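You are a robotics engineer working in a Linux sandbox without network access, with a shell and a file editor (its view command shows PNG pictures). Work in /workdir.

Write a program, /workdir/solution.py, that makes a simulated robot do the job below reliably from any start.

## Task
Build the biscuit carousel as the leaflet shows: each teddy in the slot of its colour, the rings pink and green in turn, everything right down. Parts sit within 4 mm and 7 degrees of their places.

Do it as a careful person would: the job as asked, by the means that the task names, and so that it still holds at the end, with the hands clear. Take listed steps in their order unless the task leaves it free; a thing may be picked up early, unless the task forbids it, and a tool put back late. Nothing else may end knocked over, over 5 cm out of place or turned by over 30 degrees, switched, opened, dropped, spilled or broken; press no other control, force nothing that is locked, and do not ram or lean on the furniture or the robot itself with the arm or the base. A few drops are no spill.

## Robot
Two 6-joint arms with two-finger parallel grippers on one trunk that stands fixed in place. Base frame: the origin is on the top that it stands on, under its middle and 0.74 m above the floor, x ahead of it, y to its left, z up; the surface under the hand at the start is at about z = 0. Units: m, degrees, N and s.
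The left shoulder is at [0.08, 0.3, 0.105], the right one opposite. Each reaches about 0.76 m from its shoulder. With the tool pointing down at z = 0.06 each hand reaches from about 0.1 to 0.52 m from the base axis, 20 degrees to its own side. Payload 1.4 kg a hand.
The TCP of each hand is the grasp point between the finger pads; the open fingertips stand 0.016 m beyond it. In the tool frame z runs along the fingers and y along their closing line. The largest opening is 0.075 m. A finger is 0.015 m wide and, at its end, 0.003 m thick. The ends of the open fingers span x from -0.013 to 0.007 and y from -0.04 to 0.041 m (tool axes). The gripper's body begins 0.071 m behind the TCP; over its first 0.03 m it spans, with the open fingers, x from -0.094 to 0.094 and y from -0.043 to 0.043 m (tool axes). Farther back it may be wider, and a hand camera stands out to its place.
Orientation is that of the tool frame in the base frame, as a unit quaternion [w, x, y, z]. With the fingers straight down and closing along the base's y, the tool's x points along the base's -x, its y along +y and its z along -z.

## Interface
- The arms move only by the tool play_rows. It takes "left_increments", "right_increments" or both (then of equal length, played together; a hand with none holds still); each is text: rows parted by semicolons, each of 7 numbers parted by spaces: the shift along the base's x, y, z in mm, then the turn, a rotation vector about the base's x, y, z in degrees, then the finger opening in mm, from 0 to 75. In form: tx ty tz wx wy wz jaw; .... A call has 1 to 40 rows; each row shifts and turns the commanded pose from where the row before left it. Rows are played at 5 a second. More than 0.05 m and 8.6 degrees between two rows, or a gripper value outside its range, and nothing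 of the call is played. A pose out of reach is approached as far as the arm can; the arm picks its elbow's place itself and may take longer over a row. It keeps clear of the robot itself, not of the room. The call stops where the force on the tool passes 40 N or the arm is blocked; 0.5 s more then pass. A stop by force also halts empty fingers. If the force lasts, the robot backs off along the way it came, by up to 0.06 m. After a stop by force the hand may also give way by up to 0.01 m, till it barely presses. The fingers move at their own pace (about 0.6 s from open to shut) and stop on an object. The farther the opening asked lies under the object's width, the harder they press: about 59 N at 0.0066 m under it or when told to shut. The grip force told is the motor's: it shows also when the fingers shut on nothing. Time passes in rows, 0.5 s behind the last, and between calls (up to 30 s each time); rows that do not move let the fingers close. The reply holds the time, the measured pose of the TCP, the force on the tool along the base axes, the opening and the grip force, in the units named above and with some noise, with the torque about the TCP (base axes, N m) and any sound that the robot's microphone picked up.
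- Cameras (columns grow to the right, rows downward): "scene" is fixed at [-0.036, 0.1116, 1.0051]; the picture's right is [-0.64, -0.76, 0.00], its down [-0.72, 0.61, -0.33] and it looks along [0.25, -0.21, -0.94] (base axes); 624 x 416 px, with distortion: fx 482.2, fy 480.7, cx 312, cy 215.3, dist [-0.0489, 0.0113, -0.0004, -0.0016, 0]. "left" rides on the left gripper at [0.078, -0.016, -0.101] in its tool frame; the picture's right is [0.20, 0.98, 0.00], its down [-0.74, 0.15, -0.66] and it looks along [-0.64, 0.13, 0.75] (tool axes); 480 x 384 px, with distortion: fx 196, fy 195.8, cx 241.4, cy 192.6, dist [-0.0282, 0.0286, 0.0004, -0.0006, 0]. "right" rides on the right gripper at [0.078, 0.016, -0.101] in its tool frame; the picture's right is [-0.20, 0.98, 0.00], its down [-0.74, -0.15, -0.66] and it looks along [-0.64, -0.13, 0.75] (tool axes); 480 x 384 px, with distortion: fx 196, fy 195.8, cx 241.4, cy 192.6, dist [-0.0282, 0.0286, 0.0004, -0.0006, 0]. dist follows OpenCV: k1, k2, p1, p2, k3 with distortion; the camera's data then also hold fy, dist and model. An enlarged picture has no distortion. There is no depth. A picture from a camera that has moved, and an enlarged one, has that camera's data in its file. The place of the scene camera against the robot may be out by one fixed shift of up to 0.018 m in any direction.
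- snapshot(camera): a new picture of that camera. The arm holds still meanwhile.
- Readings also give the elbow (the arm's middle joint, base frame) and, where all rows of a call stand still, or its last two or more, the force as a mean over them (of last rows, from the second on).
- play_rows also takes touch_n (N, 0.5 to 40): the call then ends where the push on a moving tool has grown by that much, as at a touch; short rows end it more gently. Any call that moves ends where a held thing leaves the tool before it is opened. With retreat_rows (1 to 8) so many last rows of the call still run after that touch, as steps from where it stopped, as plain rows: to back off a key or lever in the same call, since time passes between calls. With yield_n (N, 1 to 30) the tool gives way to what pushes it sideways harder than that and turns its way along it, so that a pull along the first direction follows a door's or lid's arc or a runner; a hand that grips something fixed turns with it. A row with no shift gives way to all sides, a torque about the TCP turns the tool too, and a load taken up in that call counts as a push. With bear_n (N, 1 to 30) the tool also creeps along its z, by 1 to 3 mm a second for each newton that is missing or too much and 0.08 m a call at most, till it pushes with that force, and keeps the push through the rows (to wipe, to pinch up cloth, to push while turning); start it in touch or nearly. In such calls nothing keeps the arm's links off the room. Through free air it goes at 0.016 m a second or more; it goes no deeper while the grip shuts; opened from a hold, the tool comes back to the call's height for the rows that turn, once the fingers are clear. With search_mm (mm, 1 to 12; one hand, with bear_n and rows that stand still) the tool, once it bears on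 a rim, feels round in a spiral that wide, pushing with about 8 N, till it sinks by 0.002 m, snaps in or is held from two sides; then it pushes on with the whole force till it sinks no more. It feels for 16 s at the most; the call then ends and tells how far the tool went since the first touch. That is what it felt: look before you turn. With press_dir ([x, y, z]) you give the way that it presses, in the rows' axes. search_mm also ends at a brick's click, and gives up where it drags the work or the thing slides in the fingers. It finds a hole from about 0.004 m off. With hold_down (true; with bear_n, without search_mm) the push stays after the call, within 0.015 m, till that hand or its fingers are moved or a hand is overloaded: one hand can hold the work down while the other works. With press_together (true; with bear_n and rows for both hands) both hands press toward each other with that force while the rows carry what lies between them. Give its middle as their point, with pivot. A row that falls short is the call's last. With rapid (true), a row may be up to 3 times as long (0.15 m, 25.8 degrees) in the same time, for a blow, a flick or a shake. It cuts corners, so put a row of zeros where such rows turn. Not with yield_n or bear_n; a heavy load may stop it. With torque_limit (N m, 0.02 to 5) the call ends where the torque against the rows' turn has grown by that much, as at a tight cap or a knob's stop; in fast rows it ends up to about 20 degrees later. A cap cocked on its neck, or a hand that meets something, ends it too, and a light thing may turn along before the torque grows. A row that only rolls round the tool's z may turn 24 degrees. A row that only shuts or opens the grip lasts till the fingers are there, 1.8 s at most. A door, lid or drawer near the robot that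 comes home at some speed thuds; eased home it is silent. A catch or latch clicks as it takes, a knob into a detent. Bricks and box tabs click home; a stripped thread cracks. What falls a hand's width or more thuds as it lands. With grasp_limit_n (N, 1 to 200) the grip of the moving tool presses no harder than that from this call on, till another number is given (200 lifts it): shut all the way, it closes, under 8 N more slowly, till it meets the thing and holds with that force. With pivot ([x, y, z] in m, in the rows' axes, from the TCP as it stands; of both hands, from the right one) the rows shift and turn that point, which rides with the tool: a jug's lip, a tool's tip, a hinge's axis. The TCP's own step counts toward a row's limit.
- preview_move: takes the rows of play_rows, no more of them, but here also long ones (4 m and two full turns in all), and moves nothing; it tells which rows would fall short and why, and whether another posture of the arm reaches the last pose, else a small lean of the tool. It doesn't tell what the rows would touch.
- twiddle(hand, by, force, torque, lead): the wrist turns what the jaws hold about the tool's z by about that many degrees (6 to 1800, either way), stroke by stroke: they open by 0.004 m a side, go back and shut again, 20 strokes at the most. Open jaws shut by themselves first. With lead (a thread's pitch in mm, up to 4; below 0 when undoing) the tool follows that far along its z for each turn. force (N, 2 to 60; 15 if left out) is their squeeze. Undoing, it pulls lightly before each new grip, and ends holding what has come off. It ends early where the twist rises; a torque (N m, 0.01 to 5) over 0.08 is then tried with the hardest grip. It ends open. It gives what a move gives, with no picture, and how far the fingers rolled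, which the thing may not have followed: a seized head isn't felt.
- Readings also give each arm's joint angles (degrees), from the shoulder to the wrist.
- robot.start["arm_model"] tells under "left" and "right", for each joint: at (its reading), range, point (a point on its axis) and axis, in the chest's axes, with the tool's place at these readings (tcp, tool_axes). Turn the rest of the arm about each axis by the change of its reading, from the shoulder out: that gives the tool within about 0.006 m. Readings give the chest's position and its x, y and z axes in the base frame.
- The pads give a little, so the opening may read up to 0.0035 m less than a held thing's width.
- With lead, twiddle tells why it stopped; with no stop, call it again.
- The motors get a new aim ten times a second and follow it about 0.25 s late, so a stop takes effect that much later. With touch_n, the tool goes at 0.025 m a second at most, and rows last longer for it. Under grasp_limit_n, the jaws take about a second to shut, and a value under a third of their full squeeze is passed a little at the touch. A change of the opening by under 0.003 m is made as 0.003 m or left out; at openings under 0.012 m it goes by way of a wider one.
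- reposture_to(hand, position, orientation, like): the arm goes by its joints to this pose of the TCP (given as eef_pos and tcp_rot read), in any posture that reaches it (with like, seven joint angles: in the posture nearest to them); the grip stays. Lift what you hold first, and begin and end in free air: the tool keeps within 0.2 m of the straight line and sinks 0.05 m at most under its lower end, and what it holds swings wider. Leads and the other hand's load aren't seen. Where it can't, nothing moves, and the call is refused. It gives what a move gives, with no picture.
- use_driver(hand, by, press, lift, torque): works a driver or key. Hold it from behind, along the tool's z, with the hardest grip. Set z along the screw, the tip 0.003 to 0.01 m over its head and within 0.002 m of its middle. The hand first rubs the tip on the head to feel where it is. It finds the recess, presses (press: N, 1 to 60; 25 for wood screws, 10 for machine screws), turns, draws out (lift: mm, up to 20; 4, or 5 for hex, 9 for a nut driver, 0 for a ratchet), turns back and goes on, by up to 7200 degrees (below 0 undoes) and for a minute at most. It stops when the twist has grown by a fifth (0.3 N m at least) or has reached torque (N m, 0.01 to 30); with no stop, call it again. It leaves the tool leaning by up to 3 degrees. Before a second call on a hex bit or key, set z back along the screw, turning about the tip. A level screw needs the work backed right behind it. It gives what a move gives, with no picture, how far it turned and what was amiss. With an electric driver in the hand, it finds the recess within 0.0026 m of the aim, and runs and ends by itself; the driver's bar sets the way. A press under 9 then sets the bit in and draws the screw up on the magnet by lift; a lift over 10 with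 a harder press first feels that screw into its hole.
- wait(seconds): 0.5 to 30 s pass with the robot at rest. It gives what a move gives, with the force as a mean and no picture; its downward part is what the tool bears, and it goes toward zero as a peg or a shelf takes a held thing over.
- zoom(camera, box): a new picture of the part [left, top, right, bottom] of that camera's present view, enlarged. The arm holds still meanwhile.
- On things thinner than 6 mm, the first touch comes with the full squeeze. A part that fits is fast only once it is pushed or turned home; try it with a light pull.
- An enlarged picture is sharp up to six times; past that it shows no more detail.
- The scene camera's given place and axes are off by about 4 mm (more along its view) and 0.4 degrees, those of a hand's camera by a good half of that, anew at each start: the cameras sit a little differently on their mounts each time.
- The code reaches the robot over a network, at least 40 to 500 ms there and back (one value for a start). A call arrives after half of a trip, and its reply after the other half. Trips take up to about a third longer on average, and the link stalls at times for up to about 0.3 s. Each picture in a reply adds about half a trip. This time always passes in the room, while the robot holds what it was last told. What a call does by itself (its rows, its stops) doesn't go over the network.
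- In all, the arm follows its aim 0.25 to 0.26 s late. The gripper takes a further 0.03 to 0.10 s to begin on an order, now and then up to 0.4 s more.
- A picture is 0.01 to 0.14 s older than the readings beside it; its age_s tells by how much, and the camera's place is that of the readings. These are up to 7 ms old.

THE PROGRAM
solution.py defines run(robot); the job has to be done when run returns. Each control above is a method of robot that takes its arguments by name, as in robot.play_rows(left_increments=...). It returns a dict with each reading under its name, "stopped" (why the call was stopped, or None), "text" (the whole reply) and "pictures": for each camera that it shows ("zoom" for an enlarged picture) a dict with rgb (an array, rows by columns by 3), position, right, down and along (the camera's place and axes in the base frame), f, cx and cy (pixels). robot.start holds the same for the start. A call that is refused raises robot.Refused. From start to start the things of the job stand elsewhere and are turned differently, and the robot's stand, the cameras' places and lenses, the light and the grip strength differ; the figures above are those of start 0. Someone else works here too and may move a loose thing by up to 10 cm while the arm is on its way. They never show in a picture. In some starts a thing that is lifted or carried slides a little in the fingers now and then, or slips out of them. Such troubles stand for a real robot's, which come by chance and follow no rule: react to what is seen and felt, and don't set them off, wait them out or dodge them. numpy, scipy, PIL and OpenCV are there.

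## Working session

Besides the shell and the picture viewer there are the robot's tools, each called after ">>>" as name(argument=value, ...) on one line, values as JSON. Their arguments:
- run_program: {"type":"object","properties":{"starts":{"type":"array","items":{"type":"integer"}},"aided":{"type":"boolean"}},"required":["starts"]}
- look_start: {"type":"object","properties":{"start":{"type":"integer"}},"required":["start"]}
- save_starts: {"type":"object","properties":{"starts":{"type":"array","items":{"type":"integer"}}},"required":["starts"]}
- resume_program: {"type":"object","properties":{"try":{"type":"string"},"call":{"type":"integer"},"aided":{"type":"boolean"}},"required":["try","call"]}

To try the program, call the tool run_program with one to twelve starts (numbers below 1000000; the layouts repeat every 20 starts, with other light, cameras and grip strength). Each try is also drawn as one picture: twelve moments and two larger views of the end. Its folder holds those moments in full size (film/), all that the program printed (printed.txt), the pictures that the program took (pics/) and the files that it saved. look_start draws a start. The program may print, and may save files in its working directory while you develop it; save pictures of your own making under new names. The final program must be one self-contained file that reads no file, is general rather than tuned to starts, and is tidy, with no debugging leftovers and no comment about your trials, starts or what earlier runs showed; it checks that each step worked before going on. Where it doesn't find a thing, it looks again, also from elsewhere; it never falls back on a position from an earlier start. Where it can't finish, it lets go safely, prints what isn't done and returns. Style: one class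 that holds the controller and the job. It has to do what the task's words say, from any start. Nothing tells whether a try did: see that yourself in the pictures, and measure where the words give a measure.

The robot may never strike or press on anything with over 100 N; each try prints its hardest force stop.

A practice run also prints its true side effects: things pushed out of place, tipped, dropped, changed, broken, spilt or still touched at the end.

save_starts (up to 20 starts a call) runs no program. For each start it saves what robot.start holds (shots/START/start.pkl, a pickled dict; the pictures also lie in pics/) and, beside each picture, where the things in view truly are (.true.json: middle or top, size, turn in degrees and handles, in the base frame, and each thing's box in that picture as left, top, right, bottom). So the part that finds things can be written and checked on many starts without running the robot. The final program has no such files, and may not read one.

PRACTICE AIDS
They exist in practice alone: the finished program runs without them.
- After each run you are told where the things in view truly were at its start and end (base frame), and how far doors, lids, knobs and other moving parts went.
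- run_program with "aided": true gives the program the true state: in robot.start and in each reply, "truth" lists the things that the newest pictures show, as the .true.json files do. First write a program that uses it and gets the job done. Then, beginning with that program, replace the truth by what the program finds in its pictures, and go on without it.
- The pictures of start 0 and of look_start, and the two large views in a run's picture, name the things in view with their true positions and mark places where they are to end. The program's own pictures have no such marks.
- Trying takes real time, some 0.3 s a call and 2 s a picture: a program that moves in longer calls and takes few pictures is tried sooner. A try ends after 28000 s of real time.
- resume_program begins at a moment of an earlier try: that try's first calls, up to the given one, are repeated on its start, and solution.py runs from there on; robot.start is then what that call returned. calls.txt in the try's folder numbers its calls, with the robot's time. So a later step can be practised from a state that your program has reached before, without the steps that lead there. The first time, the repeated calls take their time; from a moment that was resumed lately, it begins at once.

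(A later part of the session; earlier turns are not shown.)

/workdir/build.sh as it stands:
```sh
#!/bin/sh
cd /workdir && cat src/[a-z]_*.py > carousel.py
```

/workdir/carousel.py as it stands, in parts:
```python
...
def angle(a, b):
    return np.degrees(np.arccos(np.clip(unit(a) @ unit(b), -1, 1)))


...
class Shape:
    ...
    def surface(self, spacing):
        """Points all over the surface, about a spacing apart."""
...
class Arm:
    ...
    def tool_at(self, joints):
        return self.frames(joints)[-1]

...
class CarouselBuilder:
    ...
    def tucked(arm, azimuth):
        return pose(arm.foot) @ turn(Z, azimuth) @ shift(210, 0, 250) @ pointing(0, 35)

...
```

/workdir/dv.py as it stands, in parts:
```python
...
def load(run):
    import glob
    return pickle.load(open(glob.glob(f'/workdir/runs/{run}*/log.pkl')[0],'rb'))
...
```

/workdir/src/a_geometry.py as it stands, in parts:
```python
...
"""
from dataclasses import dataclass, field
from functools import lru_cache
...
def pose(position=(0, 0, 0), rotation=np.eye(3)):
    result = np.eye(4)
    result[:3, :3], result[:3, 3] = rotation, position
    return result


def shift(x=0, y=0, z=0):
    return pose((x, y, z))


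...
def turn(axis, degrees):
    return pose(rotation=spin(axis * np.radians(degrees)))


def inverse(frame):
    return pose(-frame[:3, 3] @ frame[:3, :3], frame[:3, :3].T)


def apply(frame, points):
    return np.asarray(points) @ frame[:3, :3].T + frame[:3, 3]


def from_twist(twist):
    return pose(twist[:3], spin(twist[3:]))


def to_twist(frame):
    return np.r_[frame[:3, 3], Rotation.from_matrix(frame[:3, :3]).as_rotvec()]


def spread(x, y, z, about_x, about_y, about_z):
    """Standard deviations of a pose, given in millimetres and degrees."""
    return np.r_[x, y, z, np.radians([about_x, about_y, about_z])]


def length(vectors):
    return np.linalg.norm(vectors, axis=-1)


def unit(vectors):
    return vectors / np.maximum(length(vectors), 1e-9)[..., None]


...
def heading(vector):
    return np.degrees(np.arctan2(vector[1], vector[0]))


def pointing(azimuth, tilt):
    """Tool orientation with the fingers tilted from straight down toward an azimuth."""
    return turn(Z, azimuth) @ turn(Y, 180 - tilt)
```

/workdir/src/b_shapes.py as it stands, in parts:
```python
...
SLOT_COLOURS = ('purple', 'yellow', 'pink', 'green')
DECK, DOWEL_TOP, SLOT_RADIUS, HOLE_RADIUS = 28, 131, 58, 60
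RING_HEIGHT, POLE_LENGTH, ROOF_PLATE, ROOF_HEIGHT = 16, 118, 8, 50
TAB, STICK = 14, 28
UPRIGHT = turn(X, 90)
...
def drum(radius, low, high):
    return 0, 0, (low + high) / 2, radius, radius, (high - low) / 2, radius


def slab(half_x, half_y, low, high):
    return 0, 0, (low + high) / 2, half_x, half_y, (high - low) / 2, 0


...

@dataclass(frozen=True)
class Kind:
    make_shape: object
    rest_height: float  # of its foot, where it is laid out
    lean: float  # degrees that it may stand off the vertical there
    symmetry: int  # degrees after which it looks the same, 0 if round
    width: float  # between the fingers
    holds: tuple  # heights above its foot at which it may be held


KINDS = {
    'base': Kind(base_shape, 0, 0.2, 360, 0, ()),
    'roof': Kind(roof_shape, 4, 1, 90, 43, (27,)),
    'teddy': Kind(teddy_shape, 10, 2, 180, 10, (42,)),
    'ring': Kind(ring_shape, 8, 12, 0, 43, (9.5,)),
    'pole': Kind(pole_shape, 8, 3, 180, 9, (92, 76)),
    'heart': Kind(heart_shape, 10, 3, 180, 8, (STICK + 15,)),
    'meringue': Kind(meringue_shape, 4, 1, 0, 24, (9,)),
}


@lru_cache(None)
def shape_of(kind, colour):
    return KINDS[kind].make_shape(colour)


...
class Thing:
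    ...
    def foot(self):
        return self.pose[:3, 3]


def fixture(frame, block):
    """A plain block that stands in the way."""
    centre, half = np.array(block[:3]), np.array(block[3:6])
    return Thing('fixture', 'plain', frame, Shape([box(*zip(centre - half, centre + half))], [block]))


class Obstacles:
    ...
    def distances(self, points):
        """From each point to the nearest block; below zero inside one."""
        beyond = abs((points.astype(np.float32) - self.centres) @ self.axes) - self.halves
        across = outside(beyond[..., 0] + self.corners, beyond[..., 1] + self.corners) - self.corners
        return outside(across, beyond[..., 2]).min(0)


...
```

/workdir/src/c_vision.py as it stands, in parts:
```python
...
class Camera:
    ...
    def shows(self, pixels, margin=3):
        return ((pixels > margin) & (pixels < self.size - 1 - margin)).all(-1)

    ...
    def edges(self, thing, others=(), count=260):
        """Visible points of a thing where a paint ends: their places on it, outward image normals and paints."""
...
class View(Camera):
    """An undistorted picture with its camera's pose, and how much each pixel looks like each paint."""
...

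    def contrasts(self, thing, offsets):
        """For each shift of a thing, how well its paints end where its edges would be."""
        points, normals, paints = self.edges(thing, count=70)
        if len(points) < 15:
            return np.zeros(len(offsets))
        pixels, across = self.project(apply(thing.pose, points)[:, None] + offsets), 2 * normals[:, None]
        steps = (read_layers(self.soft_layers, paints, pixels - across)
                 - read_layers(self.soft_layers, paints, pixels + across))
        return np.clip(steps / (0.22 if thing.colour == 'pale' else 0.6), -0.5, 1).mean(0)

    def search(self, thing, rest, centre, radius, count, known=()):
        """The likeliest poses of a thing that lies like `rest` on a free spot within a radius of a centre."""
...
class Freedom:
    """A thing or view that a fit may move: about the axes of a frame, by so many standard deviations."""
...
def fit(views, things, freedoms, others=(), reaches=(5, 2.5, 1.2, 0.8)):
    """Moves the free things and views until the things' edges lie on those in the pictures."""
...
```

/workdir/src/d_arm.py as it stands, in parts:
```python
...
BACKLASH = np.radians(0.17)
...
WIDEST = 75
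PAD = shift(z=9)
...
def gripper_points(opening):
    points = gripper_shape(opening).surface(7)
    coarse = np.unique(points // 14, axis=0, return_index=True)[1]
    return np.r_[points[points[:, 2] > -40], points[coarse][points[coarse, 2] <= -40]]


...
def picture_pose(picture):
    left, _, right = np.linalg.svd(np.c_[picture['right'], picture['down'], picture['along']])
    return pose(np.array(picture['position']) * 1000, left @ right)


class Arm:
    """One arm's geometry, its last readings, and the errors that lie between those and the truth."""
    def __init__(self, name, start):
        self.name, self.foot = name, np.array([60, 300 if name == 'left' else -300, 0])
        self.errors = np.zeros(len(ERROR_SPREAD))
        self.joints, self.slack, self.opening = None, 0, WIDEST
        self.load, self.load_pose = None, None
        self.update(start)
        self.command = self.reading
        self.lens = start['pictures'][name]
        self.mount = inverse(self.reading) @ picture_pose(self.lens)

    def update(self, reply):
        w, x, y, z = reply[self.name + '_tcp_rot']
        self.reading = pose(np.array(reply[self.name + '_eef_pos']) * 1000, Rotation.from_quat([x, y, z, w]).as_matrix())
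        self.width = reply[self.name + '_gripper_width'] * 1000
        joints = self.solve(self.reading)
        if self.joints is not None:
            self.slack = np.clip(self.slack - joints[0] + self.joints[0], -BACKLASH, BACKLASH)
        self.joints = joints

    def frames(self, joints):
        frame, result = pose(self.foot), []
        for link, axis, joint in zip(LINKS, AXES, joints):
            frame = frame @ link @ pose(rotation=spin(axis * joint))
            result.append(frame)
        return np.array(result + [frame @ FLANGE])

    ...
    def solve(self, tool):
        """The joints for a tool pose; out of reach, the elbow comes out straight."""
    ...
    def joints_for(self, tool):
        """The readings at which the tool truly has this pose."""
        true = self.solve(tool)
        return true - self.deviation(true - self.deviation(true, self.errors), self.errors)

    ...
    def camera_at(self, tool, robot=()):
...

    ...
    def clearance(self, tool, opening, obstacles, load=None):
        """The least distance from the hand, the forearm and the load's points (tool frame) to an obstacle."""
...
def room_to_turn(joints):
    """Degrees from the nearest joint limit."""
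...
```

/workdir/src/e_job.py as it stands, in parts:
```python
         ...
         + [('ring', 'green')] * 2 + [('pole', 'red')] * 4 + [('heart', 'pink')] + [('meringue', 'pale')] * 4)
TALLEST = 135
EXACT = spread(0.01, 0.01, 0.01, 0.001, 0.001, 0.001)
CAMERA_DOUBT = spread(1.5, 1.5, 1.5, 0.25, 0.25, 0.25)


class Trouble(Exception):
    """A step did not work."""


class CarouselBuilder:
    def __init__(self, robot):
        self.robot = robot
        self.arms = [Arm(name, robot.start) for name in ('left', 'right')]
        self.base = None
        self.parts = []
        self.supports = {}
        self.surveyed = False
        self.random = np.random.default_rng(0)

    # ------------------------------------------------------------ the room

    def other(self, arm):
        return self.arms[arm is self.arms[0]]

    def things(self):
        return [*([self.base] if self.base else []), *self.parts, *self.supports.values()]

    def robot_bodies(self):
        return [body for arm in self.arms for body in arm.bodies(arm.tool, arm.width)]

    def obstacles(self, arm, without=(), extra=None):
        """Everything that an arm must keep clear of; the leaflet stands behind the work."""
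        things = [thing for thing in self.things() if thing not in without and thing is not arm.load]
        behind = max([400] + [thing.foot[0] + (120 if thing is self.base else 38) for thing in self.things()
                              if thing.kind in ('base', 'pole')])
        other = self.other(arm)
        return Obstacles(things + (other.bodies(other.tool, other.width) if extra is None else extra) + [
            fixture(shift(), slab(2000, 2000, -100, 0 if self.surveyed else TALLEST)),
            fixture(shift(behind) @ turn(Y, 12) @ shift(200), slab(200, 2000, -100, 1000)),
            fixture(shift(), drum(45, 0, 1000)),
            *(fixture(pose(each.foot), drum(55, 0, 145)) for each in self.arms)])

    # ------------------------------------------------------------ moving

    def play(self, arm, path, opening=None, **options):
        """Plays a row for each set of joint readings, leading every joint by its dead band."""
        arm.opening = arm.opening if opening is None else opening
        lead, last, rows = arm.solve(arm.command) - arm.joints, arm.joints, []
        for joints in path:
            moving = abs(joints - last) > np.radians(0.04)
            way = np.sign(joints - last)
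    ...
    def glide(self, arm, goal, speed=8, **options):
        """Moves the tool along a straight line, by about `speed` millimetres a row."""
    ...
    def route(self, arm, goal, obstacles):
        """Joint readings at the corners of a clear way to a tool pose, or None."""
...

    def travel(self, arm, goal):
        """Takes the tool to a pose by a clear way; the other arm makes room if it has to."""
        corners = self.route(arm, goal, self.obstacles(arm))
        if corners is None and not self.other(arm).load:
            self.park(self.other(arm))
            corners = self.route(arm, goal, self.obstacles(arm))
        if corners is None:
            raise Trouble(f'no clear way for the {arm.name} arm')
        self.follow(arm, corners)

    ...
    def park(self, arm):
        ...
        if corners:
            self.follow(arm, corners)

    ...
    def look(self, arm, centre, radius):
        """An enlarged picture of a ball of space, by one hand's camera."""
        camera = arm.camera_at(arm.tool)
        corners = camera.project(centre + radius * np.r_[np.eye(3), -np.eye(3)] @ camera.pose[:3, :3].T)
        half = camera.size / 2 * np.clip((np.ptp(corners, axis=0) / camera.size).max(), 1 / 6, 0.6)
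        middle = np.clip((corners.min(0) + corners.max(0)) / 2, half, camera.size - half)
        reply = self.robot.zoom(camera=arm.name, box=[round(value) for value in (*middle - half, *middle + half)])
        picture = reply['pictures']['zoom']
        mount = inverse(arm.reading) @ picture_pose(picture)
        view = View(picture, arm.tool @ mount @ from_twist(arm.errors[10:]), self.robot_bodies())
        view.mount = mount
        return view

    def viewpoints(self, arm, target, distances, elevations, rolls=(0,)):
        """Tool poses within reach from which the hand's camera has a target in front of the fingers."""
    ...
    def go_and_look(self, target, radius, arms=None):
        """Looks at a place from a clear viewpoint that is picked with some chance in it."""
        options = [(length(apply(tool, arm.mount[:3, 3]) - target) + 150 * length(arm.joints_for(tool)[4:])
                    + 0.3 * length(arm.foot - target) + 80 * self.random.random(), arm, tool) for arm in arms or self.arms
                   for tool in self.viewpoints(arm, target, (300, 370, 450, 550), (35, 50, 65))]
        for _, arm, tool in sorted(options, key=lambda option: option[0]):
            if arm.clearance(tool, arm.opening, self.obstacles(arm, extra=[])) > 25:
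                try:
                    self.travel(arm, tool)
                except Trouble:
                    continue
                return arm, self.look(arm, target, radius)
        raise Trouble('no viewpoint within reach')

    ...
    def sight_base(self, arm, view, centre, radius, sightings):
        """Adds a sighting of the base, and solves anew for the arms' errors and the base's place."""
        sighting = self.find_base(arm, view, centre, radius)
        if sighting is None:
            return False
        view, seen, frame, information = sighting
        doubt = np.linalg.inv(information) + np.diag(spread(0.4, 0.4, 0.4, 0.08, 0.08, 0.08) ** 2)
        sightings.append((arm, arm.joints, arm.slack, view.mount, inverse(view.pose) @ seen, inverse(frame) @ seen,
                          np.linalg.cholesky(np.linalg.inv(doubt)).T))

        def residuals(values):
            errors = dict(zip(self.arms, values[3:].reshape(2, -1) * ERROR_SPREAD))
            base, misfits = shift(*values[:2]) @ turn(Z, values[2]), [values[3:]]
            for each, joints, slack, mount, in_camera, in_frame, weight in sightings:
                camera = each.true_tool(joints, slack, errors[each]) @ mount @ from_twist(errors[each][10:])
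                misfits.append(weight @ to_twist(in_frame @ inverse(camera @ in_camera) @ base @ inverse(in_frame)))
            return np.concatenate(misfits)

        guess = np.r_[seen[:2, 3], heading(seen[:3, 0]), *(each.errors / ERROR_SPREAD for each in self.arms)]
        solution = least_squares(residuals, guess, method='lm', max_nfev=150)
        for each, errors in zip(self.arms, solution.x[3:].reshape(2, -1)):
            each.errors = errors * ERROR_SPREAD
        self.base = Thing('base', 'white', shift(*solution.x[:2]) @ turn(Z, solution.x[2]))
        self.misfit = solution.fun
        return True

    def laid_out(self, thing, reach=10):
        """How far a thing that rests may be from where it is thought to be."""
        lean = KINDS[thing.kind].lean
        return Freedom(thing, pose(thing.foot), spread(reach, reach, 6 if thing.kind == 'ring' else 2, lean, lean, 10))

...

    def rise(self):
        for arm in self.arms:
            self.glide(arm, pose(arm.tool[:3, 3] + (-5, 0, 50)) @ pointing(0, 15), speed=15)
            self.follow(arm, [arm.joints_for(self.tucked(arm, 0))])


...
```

```bash
cd /workdir && python3 - <<'E'
s=open('src/a_geometry.py').read()
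s=s.replace('''def pointing(azimuth''','''def aligned(frame, like, period):
    """A frame turned about its z, by whole periods if it has one, to come nearest to another."""
    between = frame[:3, :3].T @ like[:3, :3]
    yaw = heading((between[0, 0] + between[1, 1], between[1, 0] - between[0, 1]))
    return frame @ turn(Z, period * round(yaw / period) if period else yaw)


def pointing(azimuth''')
open('src/a_geometry.py','w').write(s)

s=open('src/b_shapes.py').read()
a=s.index('@dataclass(frozen=True)'); b=s.index('@lru_cache(None)\ndef shape_of')
s=s[:a]+'''@dataclass(frozen=True)
class Kind:
    make_shape: object
    rest_height: float  # of its foot, where it is laid out
    lean: float  # degrees that it may stand off the vertical there
    symmetry: int  # degrees after which it looks the same, 0 if round
    period: int  # degrees after which it fits its seat again, 0 if it always does
    width: float = 0  # between the fingers
    holds: tuple = ()  # heights above its foot at which it may be held
    floor: float = 0  # height above its foot that the fingertips stay over
    bearings: range = range(0, 360, 15)  # sides from which it may be held


KINDS = {
    'base': Kind(base_shape, 0, 0.2, 360, 360),
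    'roof': Kind(roof_shape, 4, 1, 90, 90, 42, (24,), 12),
    'teddy': Kind(teddy_shape, 10, 2, 180, 180, 10, (40,), bearings=range(0, 360, 180)),
    'ring': Kind(ring_shape, 4, 12, 0, 0, 43, (9.5,)),
    'pole': Kind(pole_shape, 8, 3, 180, 0, 9, (92, 76)),
    'heart': Kind(heart_shape, 10, 3, 180, 180, 8, (STICK + 15,), bearings=range(0, 360, 180)),
    'meringue': Kind(meringue_shape, 4, 1, 0, 0, 24, (9,)),
}


'''+s[b:]
s=s.replace("TAB, STICK = 14, 28","TAB, STICK, POLE_DEPTH, STICK_DEPTH = 14, 28, 22, 16")
open('src/b_shapes.py','w').write(s)

s=open('src/d_arm.py').read()
a=s.index('    def update(self, reply)'); b=s.index('    def frames(self')
s=s[:a]+'''    def update(self, reply):
        w, x, y, z = reply[self.name + '_tcp_rot']
        self.width = reply[self.name + '_gripper_width'] * 1000
        self.read(pose(np.array(reply[self.name + '_eef_pos']) * 1000, Rotation.from_quat([x, y, z, w]).as_matrix()))

    def read(self, reading):
        joints = self.solve(reading)
        if self.joints is not None:
            self.slack = np.clip(self.slack - joints[0] + self.joints[0], -BACKLASH, BACKLASH)
        self.reading, self.joints = reading, joints
        if self.load:
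            self.load.pose = self.tool @ self.load_pose

'''+s[b:]
s=s.replace("self.joints, self.slack, self.opening = None, 0, WIDEST","self.reading, self.joints, self.slack = None, None, 0\n        self.width, self.opening = WIDEST, WIDEST")
open('src/d_arm.py','w').write(s)

s=open('src/e_job.py').read()
a=s.index('PARTS = '); b=s.index('    # ------------------------------------------------------------ moving')
s=s[:a]+'''TALLEST = 135
RACK_TOP = 24
APPROACH, HOVER = 45, 12
GRIP_FORCE = 15
TILTS = (0, 12, 24, 35, 45, 58)


class Trouble(Exception):
    """A step did not work."""


@dataclass(eq=False)
class Seat:
    kind: str
    colour: str
    pose: np.ndarray  # in the frame of the carousel's base
    depth: float  # that the part goes down after it has met its slot, hole or dowel
    on: object = None  # the seat of the part that it is sighted by, if that is not the base
    part: Thing = None

    def __str__(self):
        return f'{self.colour} {self.kind}'


def leaflet_steps():
    """The seats of each step, in the leaflet's order."""
    heights = DECK + RING_HEIGHT * np.arange(6)
    corners = [turn(Z, 45 + 90 * k) @ shift(HOLE_RADIUS) for k in range(4)]
    roof = Seat('roof', 'pink', shift(z=heights[5]), DOWEL_TOP - heights[5])
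    on_roof = heights[5] + ROOF_PLATE
    return [
        *([Seat('ring', ('pink', 'green')[k % 2], shift(z=z), DOWEL_TOP - z)] for k, z in enumerate(heights[:5])),
        [Seat('teddy', colour, turn(Z, 90 * k) @ shift(SLOT_RADIUS, 0, DECK - TAB) @ turn(Z, 90), TAB)
         for k, colour in enumerate(SLOT_COLOURS)],
        [Seat('pole', 'red', corner @ shift(z=DECK - POLE_DEPTH), POLE_DEPTH) for corner in corners],
        [roof],
        [Seat('meringue', 'pale', corner @ shift(z=on_roof), DECK - POLE_DEPTH + POLE_LENGTH - on_roof, roof)
         for corner in corners],
        [Seat('heart', 'pink', shift(z=heights[5] + ROOF_HEIGHT - STICK_DEPTH) @ turn(Z, 90), STICK_DEPTH, roof)],
    ]


@dataclass
class Plan:
    cost: float
    arm: Arm
    part: Thing
    seat: Seat
    grasp: np.ndarray  # the tool in the part's frame
    delivery: np.ndarray  # the tool in the base's frame, with the part in its seat
    short: float  # height above the seat at which the part is let go


class CarouselBuilder:
    def __init__(self, robot):
        self.robot = robot
        self.arms = [Arm(name, robot.start) for name in ('left', 'right')]
        self.steps = leaflet_steps()
        self.seats = [seat for step in self.steps for seat in step]
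        self.base = None
        self.loose = []
        self.racks = []
        self.surveyed = False
        self.random = np.random.default_rng(0)

    # ------------------------------------------------------------ the room

    def other(self, arm):
        return self.arms[arm is self.arms[0]]

    def things(self):
        placed = [seat.part for seat in self.seats if seat.part]
        return [*([self.base] if self.base else []), *placed, *self.loose, *self.racks]

    def robot_bodies(self):
        return [body for arm in self.arms for body in arm.bodies(arm.tool, arm.width)]

    def obstacles(self, arm, without=None, others=None, floor=0):
        """Everything that an arm must keep clear of; the leaflet stands behind the work."""
        behind = max([400] + [thing.foot[0] + (120 if thing is self.base else 38)
                              for thing in [*self.racks, self.base] if thing])
        other = self.other(arm)
        return Obstacles([
            *(thing for thing in self.things() if thing is not without and thing is not arm.load),
            *(other.bodies(other.tool, other.width) if others is None else others),
            fixture(shift(), slab(2000, 2000, -200, floor if self.surveyed else TALLEST)),
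            fixture(shift(behind) @ turn(Y, 12) @ shift(200), slab(200, 2000, -100, 1000)),
            fixture(shift(), drum(45, 0, 1000)),
            *(fixture(pose(each.foot), drum(55, 0, 145)) for each in self.arms)])

'''+s[b:]
s=s.replace("self.obstacles(arm, extra=[])","self.obstacles(arm, others=[])")
s=s.replace('''        mount = inverse(arm.reading) @ picture_pose(picture)
        view = View(picture, arm.tool @ mount @ from_twist(arm.errors[10:]), self.robot_bodies())
        view.mount = mount
        return view
''','''        arm.read(picture_pose(picture) @ inverse(arm.mount))
        return View(picture, arm.camera_at(arm.tool).pose, self.robot_bodies())
''')
s=s.replace("arm.slack, view.mount, inverse","arm.slack, inverse").replace("for each, joints, slack, mount, in_camera","for each, joints, slack, in_camera").replace("errors[each]) @ mount @","errors[each]) @ each.mount @")
s=s.replace("        self.misfit = solution.fun\n","")
s=s.replace('''    def travel(self, arm, goal):
        """Takes the tool to a pose by a clear way; the other arm makes room if it has to."""
        corners = self.route(arm, goal, self.obstacles(arm))
        if corners is None and not self.other(arm).load:
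            self.park(self.other(arm))
            corners = self.route(arm, goal, self.obstacles(arm))
''','''    def travel(self, arm, goal):
        """Takes the tool to a pose by a clear way; the other arm makes room if it has to."""
        corners = self.route(arm, goal, self.obstacles(arm, floor=15))
        if corners is None and not self.other(arm).load:
            self.park(self.other(arm))
            corners = self.route(arm, goal, self.obstacles(arm, floor=15))
''')
a=s.index('    def laid_out(self'); b=s.index('    def rise(self)')
s=s[:a]+'''    # ------------------------------------------------------------ finding the parts

    @staticmethod
    def rack_under(thing):
        """The piece of rack that a part stands in, if it does."""
        halves = {'teddy': (42, 35), 'pole': (24, 35), 'heart': (24, 35)}.get(thing.kind)
        return [fixture(shift(*thing.foot[:2]), slab(*halves, 0, RACK_TOP))] if halves else []

    def settle_part(self, thing, views, others):
        """Fits a part that rests about where it is thought to be, and tells how like it the pictures are."""
        kind = KINDS[thing.kind]
        thing.pose = shift(z=kind.rest_height - thing.foot[2]) @ thing.pose
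        freedom = Freedom(thing, pose(thing.foot), spread(10, 10, 3, kind.lean, kind.lean, 10 if kind.symmetry else 0.01))
        result = fit(views, [thing], [freedom], others + self.rack_under(thing))
        return (result.share(thing) + views[-1].contrasts(thing, np.zeros((1, 3)), others)[0]) / 2

    def candidates(self, view, kind, colour, centre, radius, count, known):
        """Parts of one sort that a picture may show around a centre."""
        rest = shift(z=KINDS[kind].rest_height)
        probe = Thing(kind, colour, rest)
        return [Thing(kind, colour, start) for start in view.search(probe, rest, centre, radius, count, known)]

    def missing(self):
        """How many parts of each sort are still needed and not known, the large ones first."""
        needed = Counter((seat.kind, seat.colour) for seat in self.seats if not seat.part)
        needed -= Counter((part.kind, part.colour) for part in self.loose)
        return sorted(needed.items(), key=lambda item: list(KINDS).index(item[0][0]))

    def take_stock(self, view, centre, radius):
        """Adds the missing parts that a picture shows."""
        for (kind, colour), count in self.missing():
            known = [thing for thing in self.things() if thing.kind != 'fixture']
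            found = [(self.settle_part(thing, [view], known), thing)
                     for thing in self.candidates(view, kind, colour, centre, radius, 4 * count + 3, known)]
            for likeness, thing in sorted(found, key=lambda item: -item[0]):
                if count and likeness > KINDS[kind].likeness and Obstacles(known).distances(thing.centre[None])[0] > 18:
                    known.append(thing)
                    self.loose.append(thing)
                    self.racks += self.rack_under(thing)
                    count -= 1

    def survey(self, first=()):
        """Looks over the table, from new viewpoints each time round, until all parts are known."""
        tiles = [np.array([x, self.base.foot[1] + y, 0]) for x, y in (
            (400, 240), (330, -240), (240, 260), (150, 90), (330, 450), (170, -130), (330, -450), (130, 400))]
        for centre in [*first, *tiles * 3]:
            if not self.missing():
                break
            try:
                _, view = self.go_and_look(centre + 30 * Z, 170)
            except Trouble:
                continue
            self.take_stock(view, centre, 200)
        self.surveyed = True

    def locate(self, part, views):
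        """Fits a loose part anew to close pictures."""
        others = [thing for thing in self.things() if thing is not part and thing.kind != 'fixture']
        tries = [Thing(part.kind, part.colour, part.pose),
                 *self.candidates(views[-1], part.kind, part.colour, part.foot, 24, 4, [])]
        likeness, best = max(((self.settle_part(thing, views, others), thing) for thing in tries), key=lambda item: item[0])
        if likeness < KINDS[part.kind].likeness - 0.05 or length(best.foot - part.foot) > 30:
            self.loose.remove(part)
            self.lost.append(part.foot * (1, 1, 0))
            raise Trouble(f'the {part} is not where it was')
        part.pose = best.pose

    # ------------------------------------------------------------ planning

    def awkwardness(self, arm, tool, opening, rise, obstacles):
        """How tight a tool pose and the way straight up from it are for the arm; infinite if they can't be had."""
        tools = [shift(z=height) @ tool for height in np.linspace(0, rise, int(rise / 25) + 2)]
        joints = arm.joints_for(tool)
        turning = min(room_to_turn(joints), room_to_turn(arm.joints_for(tools[-1])))
        if turning < 4 or apply(tool, arm.mount[:3, 3])[2] < 32 or apply(tool, gripper_points(opening))[:, 2].min() < 1.5:
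            return np.inf
        room = min(arm.clearance(each, opening, obstacles) for each in tools)
        return 30 / (min(room, 25) + 1) + 30 / (turning + 2) + abs(joints[4:]) @ (1, 0.6) if room > 1.5 else np.inf

    @staticmethod
    def grasps(kind):
        """Tool poses in a part's frame, grouped by those that hold it alike."""
        groups = defaultdict(list)
        for tilt, hold, bearing in product(TILTS, kind.holds, kind.bearings):
            tips = 7 * np.cos(np.radians(tilt)) + 6 * np.sin(np.radians(tilt))
            grasp = shift(z=max(hold, kind.floor + tips + 2.5)) @ pointing(bearing, tilt) @ inverse(PAD)
            groups[tilt, hold, bearing % (kind.period or 1)].append(grasp)
        return groups.items()

    def plan(self, seat):
        """The easiest way for either arm to bring a fitting part to a seat."""
        kind, plans = KINDS[seat.kind], []
        parts = [part for part in self.loose if (part.kind, part.colour) == (seat.kind, seat.colour)]
        for arm in self.arms:
            around = {part: self.obstacles(arm, part, [], -100) for part in [None, *parts]}
            for (tilt, *_), grasps in self.grasps(kind):
                deliveries = [(self.awkwardness(arm, self.base.pose @ shift(z=short) @ seat.pose @ grasp, kind.width + 10,
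                                                seat.depth + HOVER - short, around[None]) + short / 2, grasp, short)
                              for grasp in grasps for short in ((0, 8, 16) if seat.depth > 50 else (0,))]
                placing, delivery, short = min(deliveries, key=lambda item: item[0])
                if placing < np.inf:
                    plans += [Plan(self.awkwardness(arm, part.pose @ grasp, kind.width + 20, APPROACH, around[part])
                                   + placing + abs(tilt - 20) / 30, arm, part, seat, grasp, seat.pose @ delivery, short)
                              for part, grasp in product(parts, grasps)]
        best = min(plans, key=lambda plan: plan.cost, default=None)
        if best is None or best.cost == np.inf:
            raise Trouble(f'no arm can bring a {seat} to its seat')
        return best

    def anchor(self, seat):
        """What a seat is sighted by, and that thing's place on the base."""
        return (seat.on.part, seat.on.pose) if seat.on else (self.base, np.eye(4))

    def watching_post(self, plan):
        """The pose from which the free hand best sees the part go in, across the carrying hand's own sight."""
        arm, watcher, width = plan.arm, self.other(plan.arm), KINDS[plan.seat.kind].width
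        seated = self.base.pose @ plan.delivery
        hovering = shift(z=plan.seat.depth + HOVER) @ seated
        held, anchor = Thing(plan.part.kind, plan.part.colour, hovering @ inverse(plan.grasp)), self.anchor(plan.seat)[0]
        bodies = arm.bodies(hovering, width)
        obstacles = self.obstacles(watcher, others=bodies + arm.bodies(seated, width)
                                   + arm.bodies(shift(z=APPROACH) @ plan.part.pose @ plan.grasp, width))
        target = (held.centre + anchor.centre) / 2
        best, post = 0, None
        for tool in [watcher.tool, *self.viewpoints(watcher, target, (240, 320, 420, 520), (22, 35, 50))]:
            camera = watcher.camera_at(tool)
            sight = target - camera.pose[:3, 3]
            worth = (0.4 + abs(unit(sight) @ hovering[:3, 1])) / (400 + length(sight)) * (1.25 if post is None else 1)
            if worth > best and watcher.clearance(tool, watcher.opening, obstacles) > 35:
                scene = [held, *self.things(), *bodies, *watcher.bodies(tool, watcher.opening)]
                for thing in (held, anchor):
                    worth *= len(camera.edges(thing, scene, 60)[0]) / max(len(camera.edges(thing, (), 60)[0]), 35)
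                if worth > best:
                    best, post = worth, tool
        return post

    # ------------------------------------------------------------ handling

    def set_fingers(self, arm, opening, **options):
        if opening != arm.opening:
            self.play(arm, [arm.joints], opening, **options)

    def home_in(self, arm, goal, point, tolerance, speed=8):
        """Glides to a pose, and again while a point of the tool is further beside its place than the tolerance."""
        for _ in range(4):
            self.glide(arm, goal, speed)
            miss = apply(arm.tool, point) - apply(goal, point)
            if length(miss * (1, 1, 0.5)) < tolerance:
                break

    def check_hold(self, arm):
        if abs(arm.width - KINDS[arm.load.kind].width + 1) > 5:
            raise Trouble(f'the {arm.load} is not in the fingers')

    def pick(self, plan):
        arm, part, kind = plan.arm, plan.part, KINDS[plan.part.kind]
        planned, hold = part.pose, apply(plan.grasp, PAD[:3, 3])
        self.set_fingers(arm, kind.width + 20)
        self.travel(arm, shift(z=APPROACH) @ planned @ plan.grasp)
        views = []
        for height in (APPROACH, 12, 0):
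            views.append(self.look(arm, apply(part.pose, hold), min(part.shape.radius + 22, 85)))
            self.locate(part, views)
            goal = aligned(part.pose, planned, kind.period) @ plan.grasp
            if height == APPROACH:
                self.glide(arm, shift(z=12) @ goal)
            else:
                self.home_in(arm, goal, PAD[:3, 3], 1.5, speed=5)
                break
        self.set_fingers(arm, 0, grasp_limit_n=GRIP_FORCE)
        arm.load, arm.load_pose = part, inverse(arm.tool) @ part.pose
        arm.load_pose[1, 3] -= apply(arm.load_pose, hold)[1]
        self.check_hold(arm)
        self.glide(arm, shift(z=APPROACH) @ arm.tool)
        self.check_hold(arm)

    def sight(self, seat, part, arm, doubt):
        """Measures a part and what it goes on from both hands; gives the base's frame as the arm sees it."""
        anchor, place = self.anchor(seat)
        ends = np.array([part.centre + part.shape.radius * Z, part.foot, anchor.centre - 20 * Z])
        centre, radius = (ends.min(0) + ends.max(0)) / 2, max(np.ptp(ends[:, 2]) / 2 + 20, 90)
        views = [self.look(arm, centre, radius), self.look(self.other(arm), centre, radius)]
        seen = Thing(anchor.kind, anchor.colour, anchor.pose)
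        freedoms = [doubt, Freedom(seen, pose(seen.centre), spread(4, 4, 3, 1, 1, 1.5)),
                    Freedom(views[1], pose(centre), spread(3, 3, 3, 0.5, 0.5, 0.5))]
        others = [thing for thing in self.things() if thing is not anchor]
        result = fit(views, [part, seen], freedoms, others, (7, 4, 2.5, 1.2, 0.8))
        return seen.pose @ inverse(place), result.share(part), result.share(seen)

    def aim(self, plan):
        """The tool pose that puts the held part in its seat, as the cameras see both now."""
        arm, part, kind = plan.arm, plan.part, KINDS[plan.part.kind]
        doubt = Freedom(part, arm.tool @ PAD, spread(3, 1, 3, 2, 4, 2))
        frame, held, seen = self.sight(plan.seat, part, arm, doubt)
        arm.load_pose = inverse(arm.tool) @ doubt.mover.pose
        like = frame @ plan.delivery @ arm.load_pose
        return aligned(frame @ plan.seat.pose, like, kind.period) @ inverse(arm.load_pose)

    def place(self, plan):
        arm, part, seat, kind = plan.arm, plan.part, plan.seat, KINDS[plan.part.kind]
        for attempt in range(5):
            goal = self.aim(plan)
            self.glide(arm, shift(z=seat.depth + 5) @ goal, 4)
            goal = self.aim(plan)
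            self.home_in(arm, shift(z=seat.depth + 2) @ goal, arm.load_pose[:3, 3], 1, 3)
            for height in sorted({max(seat.depth - 10, plan.short - 2), plan.short - 2}, reverse=True):
                self.glide(arm, shift(z=height) @ goal, 4)
                if arm.tool[2, 3] - goal[2, 3] - height > 5:
                    self.glide(arm, shift(z=seat.depth + HOVER) @ goal)
                    break
            else:
                break
        else:
            raise Trouble(f'the {part} does not go in')
        arm.load = None
        self.loose.remove(part)
        seat.part, part.pose = part, aligned(self.base.pose @ seat.pose, part.pose, kind.period)
        self.set_fingers(arm, kind.width + 10)
        self.glide(arm, shift(z=seat.depth + HOVER + 15) @ goal)

    def inspect(self, seat, arm):
        """How far a placed part is from its seat, in millimetres and degrees."""
        part = seat.part
        thought = part.pose
        frame, share, _ = self.sight(seat, part, arm, Freedom(part, pose(part.centre), spread(4, 4, 5, 3, 3, 3)))
        place = aligned(frame @ seat.pose, part.pose, KINDS[part.kind].period)
        off = length(apply(place, part.shape.centre) - part.centre), np.degrees(length(to_twist(inverse(place) @ part.pose)[3:]))
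        part.pose = thought
        return off

    def fill(self, seat):
        plan = self.plan(seat)
        arm, watcher = plan.arm, self.other(plan.arm)
        self.set_fingers(watcher, WIDEST)
        post = self.watching_post(plan)
        if post is not None and length(to_twist(inverse(post) @ watcher.tool)[:3]) > 5:
            self.travel(watcher, post)
        self.pick(plan)
        self.travel(arm, shift(z=seat.depth + HOVER) @ self.base.pose @ plan.delivery)
        self.check_hold(arm)
        if post is not None and length(to_twist(inverse(post) @ watcher.tool)[:3]) > 15:
            self.travel(watcher, post)
        self.place(plan)
        self.inspect(seat, arm)

'''+s[b:]
s=s.replace("        self.racks = []\n","        self.racks = []\n        self.lost = []\n")
open('src/e_job.py','w').write(s)

s=open('src/b_shapes.py').read()
s=s.replace("    bearings: range = range(0, 360, 15)  # sides from which it may be held\n","    bearings: range = range(0, 360, 15)  # sides from which it may be held\n    likeness: float = 0.58  # that a picture must have with it\n").replace("0, 0, 24, (9,)),","0, 0, 24, (9,), likeness=0.67),")
open('src/b_shapes.py','w').write(s)
s=open('src/c_vision.py').read()
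s=s.replace("def contrasts(self, thing, offsets):","def contrasts(self, thing, offsets, others=None):").replace("self.edges(thing, count=70)","self.edges(thing, () if others is None else [*others, *self.robot], 70)")
open('src/c_vision.py','w').write(s)
s=open('src/a_geometry.py').read()
s=s.replace("from dataclasses","from collections import Counter, defaultdict\nfrom dataclasses")
open('src/a_geometry.py','w').write(s)
E
./build.sh; python3 -c "import carousel"; ls shots/4 shots/4/pics; python3 -c "
import json;d=json.load(open('shots/4/pics/'+[f for f in __import__('os').listdir('shots/4/pics') if 'scene.true' in f][0]));print(json.dumps(d)[:700])"
```

```text
shots/4:
pics
start.pkl

shots/4/pics:
000_left.json
000_left.png
000_left.true.json
000_right.json
000_right.png
000_right.true.json
000_scene.json
000_scene.png
000_scene.true.json
{"time_s": 0.0, "things": [{"name": "carousel base", "centre": [0.364, -0.054, 0.065], "size": [0.2, 0.2, 0.131], "yaw": -89.0, "tilt": 0, "foot_top_z": [0.0, 0.131], "box": [233, 180, 332, 277]}, {"name": "carousel teddy", "centre": [0.401, 0.175, 0.042], "size": [0.05, 0.01, 0.064], "yaw": -90.0, "tilt": 0, "foot_top_z": [0.01, 0.074], "box": [151, 242, 178, 258]}, {"name": "striped sugar pole", "centre": [0.466, 0.301, 0.067], "size": [0.009, 0.009, 0.118], "yaw": -90.0, "tilt": 0, "foot_top_z": [0.008, 0.126], "box": [89, 239, 98, 249]}, {"name": "meringue", "centre": [0.267, -0.217, 0.017], "size": [0.024, 0.024, 0.026], "yaw": -87.0, "tilt": 0, "foot_top_z": [0.004, 0.03], "box": [370,
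```

```bash
cd /workdir && cat > lay.py <<'E'
import json,glob,numpy as np
def truth(s):
    T={}
    for f in glob.glob(f'/workdir/shots/{s}/pics/*.true.json'):
        for t in json.load(open(f))['things']: T[t['name'],tuple(np.round(t['centre'],2))]=t
    out={}
    for (n,_),t in T.items(): out.setdefault(n,[]).append((np.array(t['centre'])*1000,t['yaw'],t['tilt']))
    return out
if __name__=='__main__':
    for s in range(20):
        t=truth(s); print(s,*['%s:%s'%(n.split()[-1][:4],' '.join('%d,%d'%tuple(c[:2])+('/%d/t%d'%(c[2],ti) if 'ring' in n else '') for c,y,ti in sorted(v,key=lambda a:a[0][1]))) for n,v in sorted(t.items())])
E
python3 lay.py
```

```text
0 base:342,-109 tedd:351,65 351,125 351,185 351,245 meri:222,-374/17/t0 221,-324/17/t0 220,-274/17/t0 bisc:279,61/16/t0 69,151/8/t0 281,155/16/t0 239,288/14/t17 pole:416,107 416,155 416,203 419,248
1 base:368,-104 tedd:401,65 401,125 401,185 401,245 meri:264,-313/17/t0 268,-263/17/t0 bisc:331,73/16/t0 241,100/16/t0 331,155/16/t0 174,253/8/t0 295,272/16/t0 pole:466,107 466,155 466,203 466,251
2 base:352,-260 tedd:401,-94 401,-34 402,26 403,86 meri:246,-581/17/t0 245,-531/17/t0 244,-481/17/t0 243,-431/17/t0 bisc:311,-104/16/t0 332,-3/16/t0 342,89/16/t0 pole:466,-53 467,-5 467,43 468,91
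3 base:301,-105 tedd:348,71 348,131 347,191 347,251 meri:220,-321/17/t0 220,-271/17/t0 bisc:261,45/16/t0 149,54/8/t0 277,160/16/t0 188,207/16/t0 291,270/16/t0 pole:413,113 412,161 412,209 412,257
4 base:364,-54 tedd:401,115 401,175 401,235 401,295 meri:275,-367/17/t0 272,-317/17/t0 270,-267/17/t0 267,-217/17/t0 bisc:331,123/16/t0 331,205/16/t0 315,315/16/t0 pole:466,157 466,205 466,253 466,301
5 base:352,8 tedd:401,165 401,225 401,285 401,345 meri:263,-302/17/t0 267,-252/17/t0 271,-202/17/t0 275,-152/17/t0 bisc:331,173/16/t0 331,255/16/t0 331,337/16/t0 pole:466,207 466,255 466,303 466,351
6 base:358,-52 tedd:401,115 401,175 401,235 401,295 meri:259,-372/17/t0 262,-322/17/t0 265,-272/17/t0 267,-222/17/t0 bisc:333,101/16/t0 331,205/16/t0 331,287/16/t0 pole:466,157 466,205 466,253 466,301
7 base:307,-137 tedd:351,15 351,75 351,135 351,195 meri:229,-460/17/t0 230,-310/17/t0 bisc:281,23/16/t0 183,44/15/t22 281,105/16/t0 136,179/8/t0 349,301/8/t0 pole:416,57 416,105 416,153 416,201
8 base:349,44 tedd:355,215 353,275 351,335 350,395 meri:223,-209/17/t0 223,-159/17/t0 223,-109/17/t0 bisc:273,197/16/t0 282,303/16/t0 218,342/16/t0 280,385/16/t0 pole:422,256 417,307 416,355 414,403
9 base:283,-158 tedd:351,15 351,75 351,135 351,195 meri:224,-482/17/t0 217,-332/17/t0 bisc:100,18/8/t0 281,23/16/t0 281,105/16/t0 201,142/16/t0 281,187/16/t0 pole:416,57 416,105 416,153 416,201
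10 base:380,-56 tedd:401,115 401,175 401,235 401,295 meri:247,-370/17/t0 246,-320/17/t0 244,-270/17/t0 243,-220/17/t0 bisc:331,123/16/t0 331,205/16/t0 332,389/8/t0 pole:466,157 466,205 466,253 466,301
11 base:330,-104 tedd:401,65 401,125 401,185 401,245 meri:278,-425/17/t0 278,-375/17/t0 278,-325/17/t0 278,-275/17/t0 bisc:331,73/16/t0 331,155/16/t0 331,237/16/t0 pole:466,107 466,155 466,203 466,251
12 base:318,-112 tedd:351,65 351,125 351,185 351,245 meri:195,-427/17/t0 192,-327/17/t0 191,-278/17/t0 bisc:281,73/16/t0 281,155/16/t0 154,189/8/t0 240,247/16/t0 pole:416,107 416,155 416,203 416,251
13 base:313,-108 tedd:351,65 351,125 351,185 351,245 meri:210,-372/17/t0 208,-322/17/t0 206,-272/17/t0 bisc:293,39/16/t0 281,155/16/t0 150,225/8/t0 263,325/8/t0 pole:416,107 416,155 416,203 416,251
14 base:350,-50 tedd:401,115 401,175 401,235 401,295 meri:262,-322/17/t0 264,-272/17/t0 266,-222/17/t0 bisc:331,123/16/t0 331,205/16/t0 241,247/16/t0 283,328/16/t0 pole:466,157 466,205 466,253 466,301
15 base:385,-67 tedd:401,115 401,175 401,235 401,295 meri:254,-323/17/t0 254,-273/17/t0 254,-223/17/t0 bisc:331,123/16/t0 131,147/8/t0 331,205/16/t0 291,367/8/t0 pole:466,157 466,205 466,253 466,301
16 base:325,-10 tedd:351,165 351,225 351,285 351,345 meri:228,-325/17/t0 228,-275/17/t0 228,-225/17/t0 228,-175/17/t0 bisc:281,173/16/t0 281,255/16/t0 241,366/16/t0 pole:416,207 416,255 416,303 416,351
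17 base:372,-251 tedd:401,-85 401,-25 401,35 401,95 meri:278,-575/17/t0 278,-525/17/t0 278,-475/17/t0 278,-425/17/t0 bisc:337,-107/16/t0 331,5/16/t0 308,134/15/t21 pole:466,-43 466,5 466,53 466,101
18 base:338,-58 tedd:402,116 400,176 398,235 395,295 meri:278,-375/17/t0 278,-325/17/t0 278,-275/17/t0 278,-225/17/t0 bisc:288,104/16/t0 329,203/16/t0 280,369/8/t0 pole:466,160 464,208 462,256 460,304
19 base:356,-257 tedd:401,-85 401,-25 401,35 401,95 meri:278,-575/17/t0 278,-525/17/t0 278,-475/17/t0 278,-425/17/t0 bisc:298,-107/16/t0 331,5/16/t0 314,116/16/t0 pole:466,-43 466,5 466,53 466,101
```

```bash
cd /workdir && cat > sim.py <<'E'
"""kinematic dry run of planning and routes, no vision"""
import sys,pickle,time,traceback
from dv import *
from carousel import *
import lay
class Dry(CarouselBuilder):
    rows=0
    def play(s,arm,path,opening=None,**kw):
        arm.opening=arm.opening if opening is None else opening
        arm.width=arm.opening or s.w; s.rows+=len(path)+3
        for q in path: assert room_to_turn(q)>-1,('limit',np.degrees(q))
        arm.read(arm.tool_at(path[-1]))
    def look(s,*a): s.rows+=3
    def locate(s,part,views): s.w=KINDS[part.kind].width
    def sight(s,seat,part,arm,doubt): s.rows+=6; return s.base.pose,1,1
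    def plan(s,seat):
        p=super().plan(seat); s.p=p; return p
    def watching_post(s,p): s.post=super().watching_post(p); return s.post
    def park(s,arm): s.parks+=1; super().park(arm)
def make(n,cls=Dry):
    start=pickle.load(open(f'shots/{n}/start.pkl','rb')); d=cls(type('R',(),dict(start=start))); t=lay.truth(n); rng=np.random.default_rng(n)
    c,yaw,_=t['carousel base'][0]; d.base=Thing('base','white',shift(*c[:2])@turn(Z,yaw+90)); P=[]
    srt=lambda k:sorted(t[k],key=lambda a:a[0][1])
    for (c,yaw,_),col in zip(srt('carousel teddy'),rng.permutation(SLOT_COLOURS)): P.append(Thing('teddy',str(col),shift(*c[:2],10)@turn(Z,yaw)))
    for c,yaw,_ in srt('striped sugar pole'): P.append(Thing('pole','red',shift(*c[:2],8)))
    c=srt('striped sugar pole')[0][0]; P.append(Thing('heart','pink',shift(c[0],c[1]-52,10)@turn(Z,90)))
    c,yaw,_=srt('meringue')[-1]; F=shift(*c[:2],4)@turn(Z,yaw+90)
    P+=[Thing('meringue','pale',F@shift(y=-50*k)) for k in range(4)]+[Thing('roof','pink',F@shift(125,-75))]
    R=[c for c,_,_ in t['ring biscuit']]
    while len(R)<5:
        c=np.array([rng.uniform(130,300),d.base.foot[1]+rng.uniform(150,400),8])
        if min(length(c-r) for r in R)>70 and length(c[:2]-(60,300))>130: R.append(c)
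    for c,col in zip(R,rng.permutation(['pink']*3+['green']*2)): P.append(Thing('ring',str(col),shift(*c[:2],c[2]-8)))
    d.loose=P; d.racks=[r for p in P for r in d.rack_under(p)]; d.parks=0; d.rise(); d.surveyed=True
    return d
def azt(T): z=T[:3,2]; return '%d/%d'%(heading(-T[:3,0]+z*(1,1,0)),angle(z,-Z))
if __name__=='__main__':
  for n in eval(sys.argv[1]):
    d=make(n); out=[]; t0=time.time()
    for step in d.steps:
        for seat in d.ordered(step):
            try:
                d.fill(seat); p=d.p; out.append('%s%s:%.0f(%d%s)%s'%(seat.kind[0],p.arm.name[0].upper(),p.cost,angle(p.grasp[:3,2],-Z),'+%d'%p.short if p.short else '','!' if d.post is None else ''))
            except (Trouble,AssertionError) as e:
                out.append('[%s %s]'%(seat,e))
                for a in d.arms: a.load=None; a.read(a.tool_at(a.joints_for(d.tucked(a,0))))
                if not seat.part:
                    part=[p for p in d.loose if (p.kind,p.colour)==(seat.kind,seat.colour)][0]; d.loose.remove(part); seat.part=part; part.pose=d.base.pose@seat.pose
    print(n,*out,'| sim %.0fs cpu %.0fs parks %d'%(d.rows/5,time.time()-t0,d.parks),flush=True)
E
python3 - <<'E'
s=open('/workdir/src/e_job.py').read()
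s=s.replace('''    def fill(self, seat):''','''    def ordered(self, step):
        """A step's seats, those far from the robot first."""
        return sorted(step, key=lambda seat: -apply(self.base.pose, seat.pose[:3, 3])[0])

    def fill(self, seat):''')
open('/workdir/src/e_job.py','w').write(s)
E
./build.sh; export OMP_NUM_THREADS=1 OPENBLAS_NUM_THREADS=1; time python3 sim.py "[4]"
```

```text
4 rR:10(45+8) rL:9(24) rR:8(45) rL:9(34) rL:9(24) tR:11(45) tR:11(34) tL:11(11) tL:11(24) [red pole no clear way for the left arm] pL:4(45) pL:5(34) pL:4(34) rR:6(24) mL:12(45) [pale meringue no clear way for the left arm] mR:13(24) mR:14(24) hL:9(45) | sim 610s cpu 36s parks 2
real	0m36.495s
user	0m34.663s
sys	0m1.812s
```

```bash
cd /workdir && cat > t11.py <<'E'
from sim import *
class D2(Dry):
    def route(s,arm,goal,obs):
        r=super().route(arm,goal,obs)
        if r is None:
            load = apply(arm.load_pose, arm.load.shape.surface(8)) if arm.load else None
            print('fail',arm.name,arm.load,'from',arm.tool[:3,3].round(),azt(arm.tool),'to',goal[:3,3].round(),azt(goal),'other',s.other(arm).tool[:3,3].round())
            for T in (arm.tool,goal):
                inward = unit((arm.foot - T[:3, 3]) * (1, 1, 0))
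                print([(round(room_to_turn(arm.joints_for(t))),round(float(arm.clearance(t,arm.opening,obs,load)))) for up, back in ((0, 0), (40, 0), (90, 0), (40, 40), (100, 50), (150, 30), (150, 120)) for t in [pose(back*inward+up*Z)@T]])
        return r
d=make(4,D2)
for step in d.steps:
    for seat in d.ordered(step):
        try: d.fill(seat)
        except Trouble as e:
            print(seat,e)
            for a in d.arms: a.load=None; a.read(a.tool_at(a.joints_for(d.tucked(a,0))))
            part=[p for p in d.loose if (p.kind,p.colour)==(seat.kind,seat.colour)][0]; d.loose.remove(part); seat.part=part; part.pose=d.base.pose@seat.pose
E
export OMP_NUM_THREADS=1 OPENBLAS_NUM_THREADS=1; python3 t11.py
```

```text
fail left red pole from [461. 301. 152.] 0/34 to [403. -92. 139.] -44/34 other [ 175. -115.  197.]
[(43, 29), (34, 40), (22, 45), (34, 53), (20, 68), (5, 92), (6, 145)]
[(36, 12), (20, 24), (-11, 43), (31, -5), (14, 10), (-10, 64), (7, 80)]
fail left red pole from [461. 301. 152.] 0/34 to [403. -92. 139.] -44/34 other [ 242. -404.  250.]
[(43, 29), (34, 40), (22, 45), (34, 53), (20, 68), (5, 92), (6, 145)]
[(36, 12), (20, 24), (-11, 43), (31, -5), (14, 10), (-10, 64), (7, 80)]
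red pole no clear way for the left arm
fail left None from [403. -91. 169.] -43/44 to [ 268. -261.   67.] -72/45 other [ 383. -107.  259.]
[(49, -20), (37, -28), (11, -28), (43, -23), (27, -27), (-10, -27), (17, 29)]
[(39, 26), (30, 32), (11, 13), (49, 35), (38, 20), (-4, 7), (41, 26)]
fail right None from [ 383. -107.  259.] 74/42 to [ 242. -405.  250.] -29/34 other [403. -91. 169.]
[(13, -12), (1, 0), (-21, 2), (2, -5), (-28, 42), (-27, 57), (-39, 106)]
[(13, 128), (4, 165), (-8, 176), (0, 157), (-15, 169), (-39, 182), (-49, 184)]
fail left None from [403. -91. 169.] -43/44 to [ 268. -261.   67.] -72/45 other [ 383. -107.  259.]
[(49, -20), (37, -28), (11, -28), (43, -23), (27, -27), (-10, -27), (17, 29)]
[(39, 26), (30, 32), (11, 13), (49, 35), (38, 20), (-4, 7), (41, 26)]
pale meringue no clear way for the left arm
```

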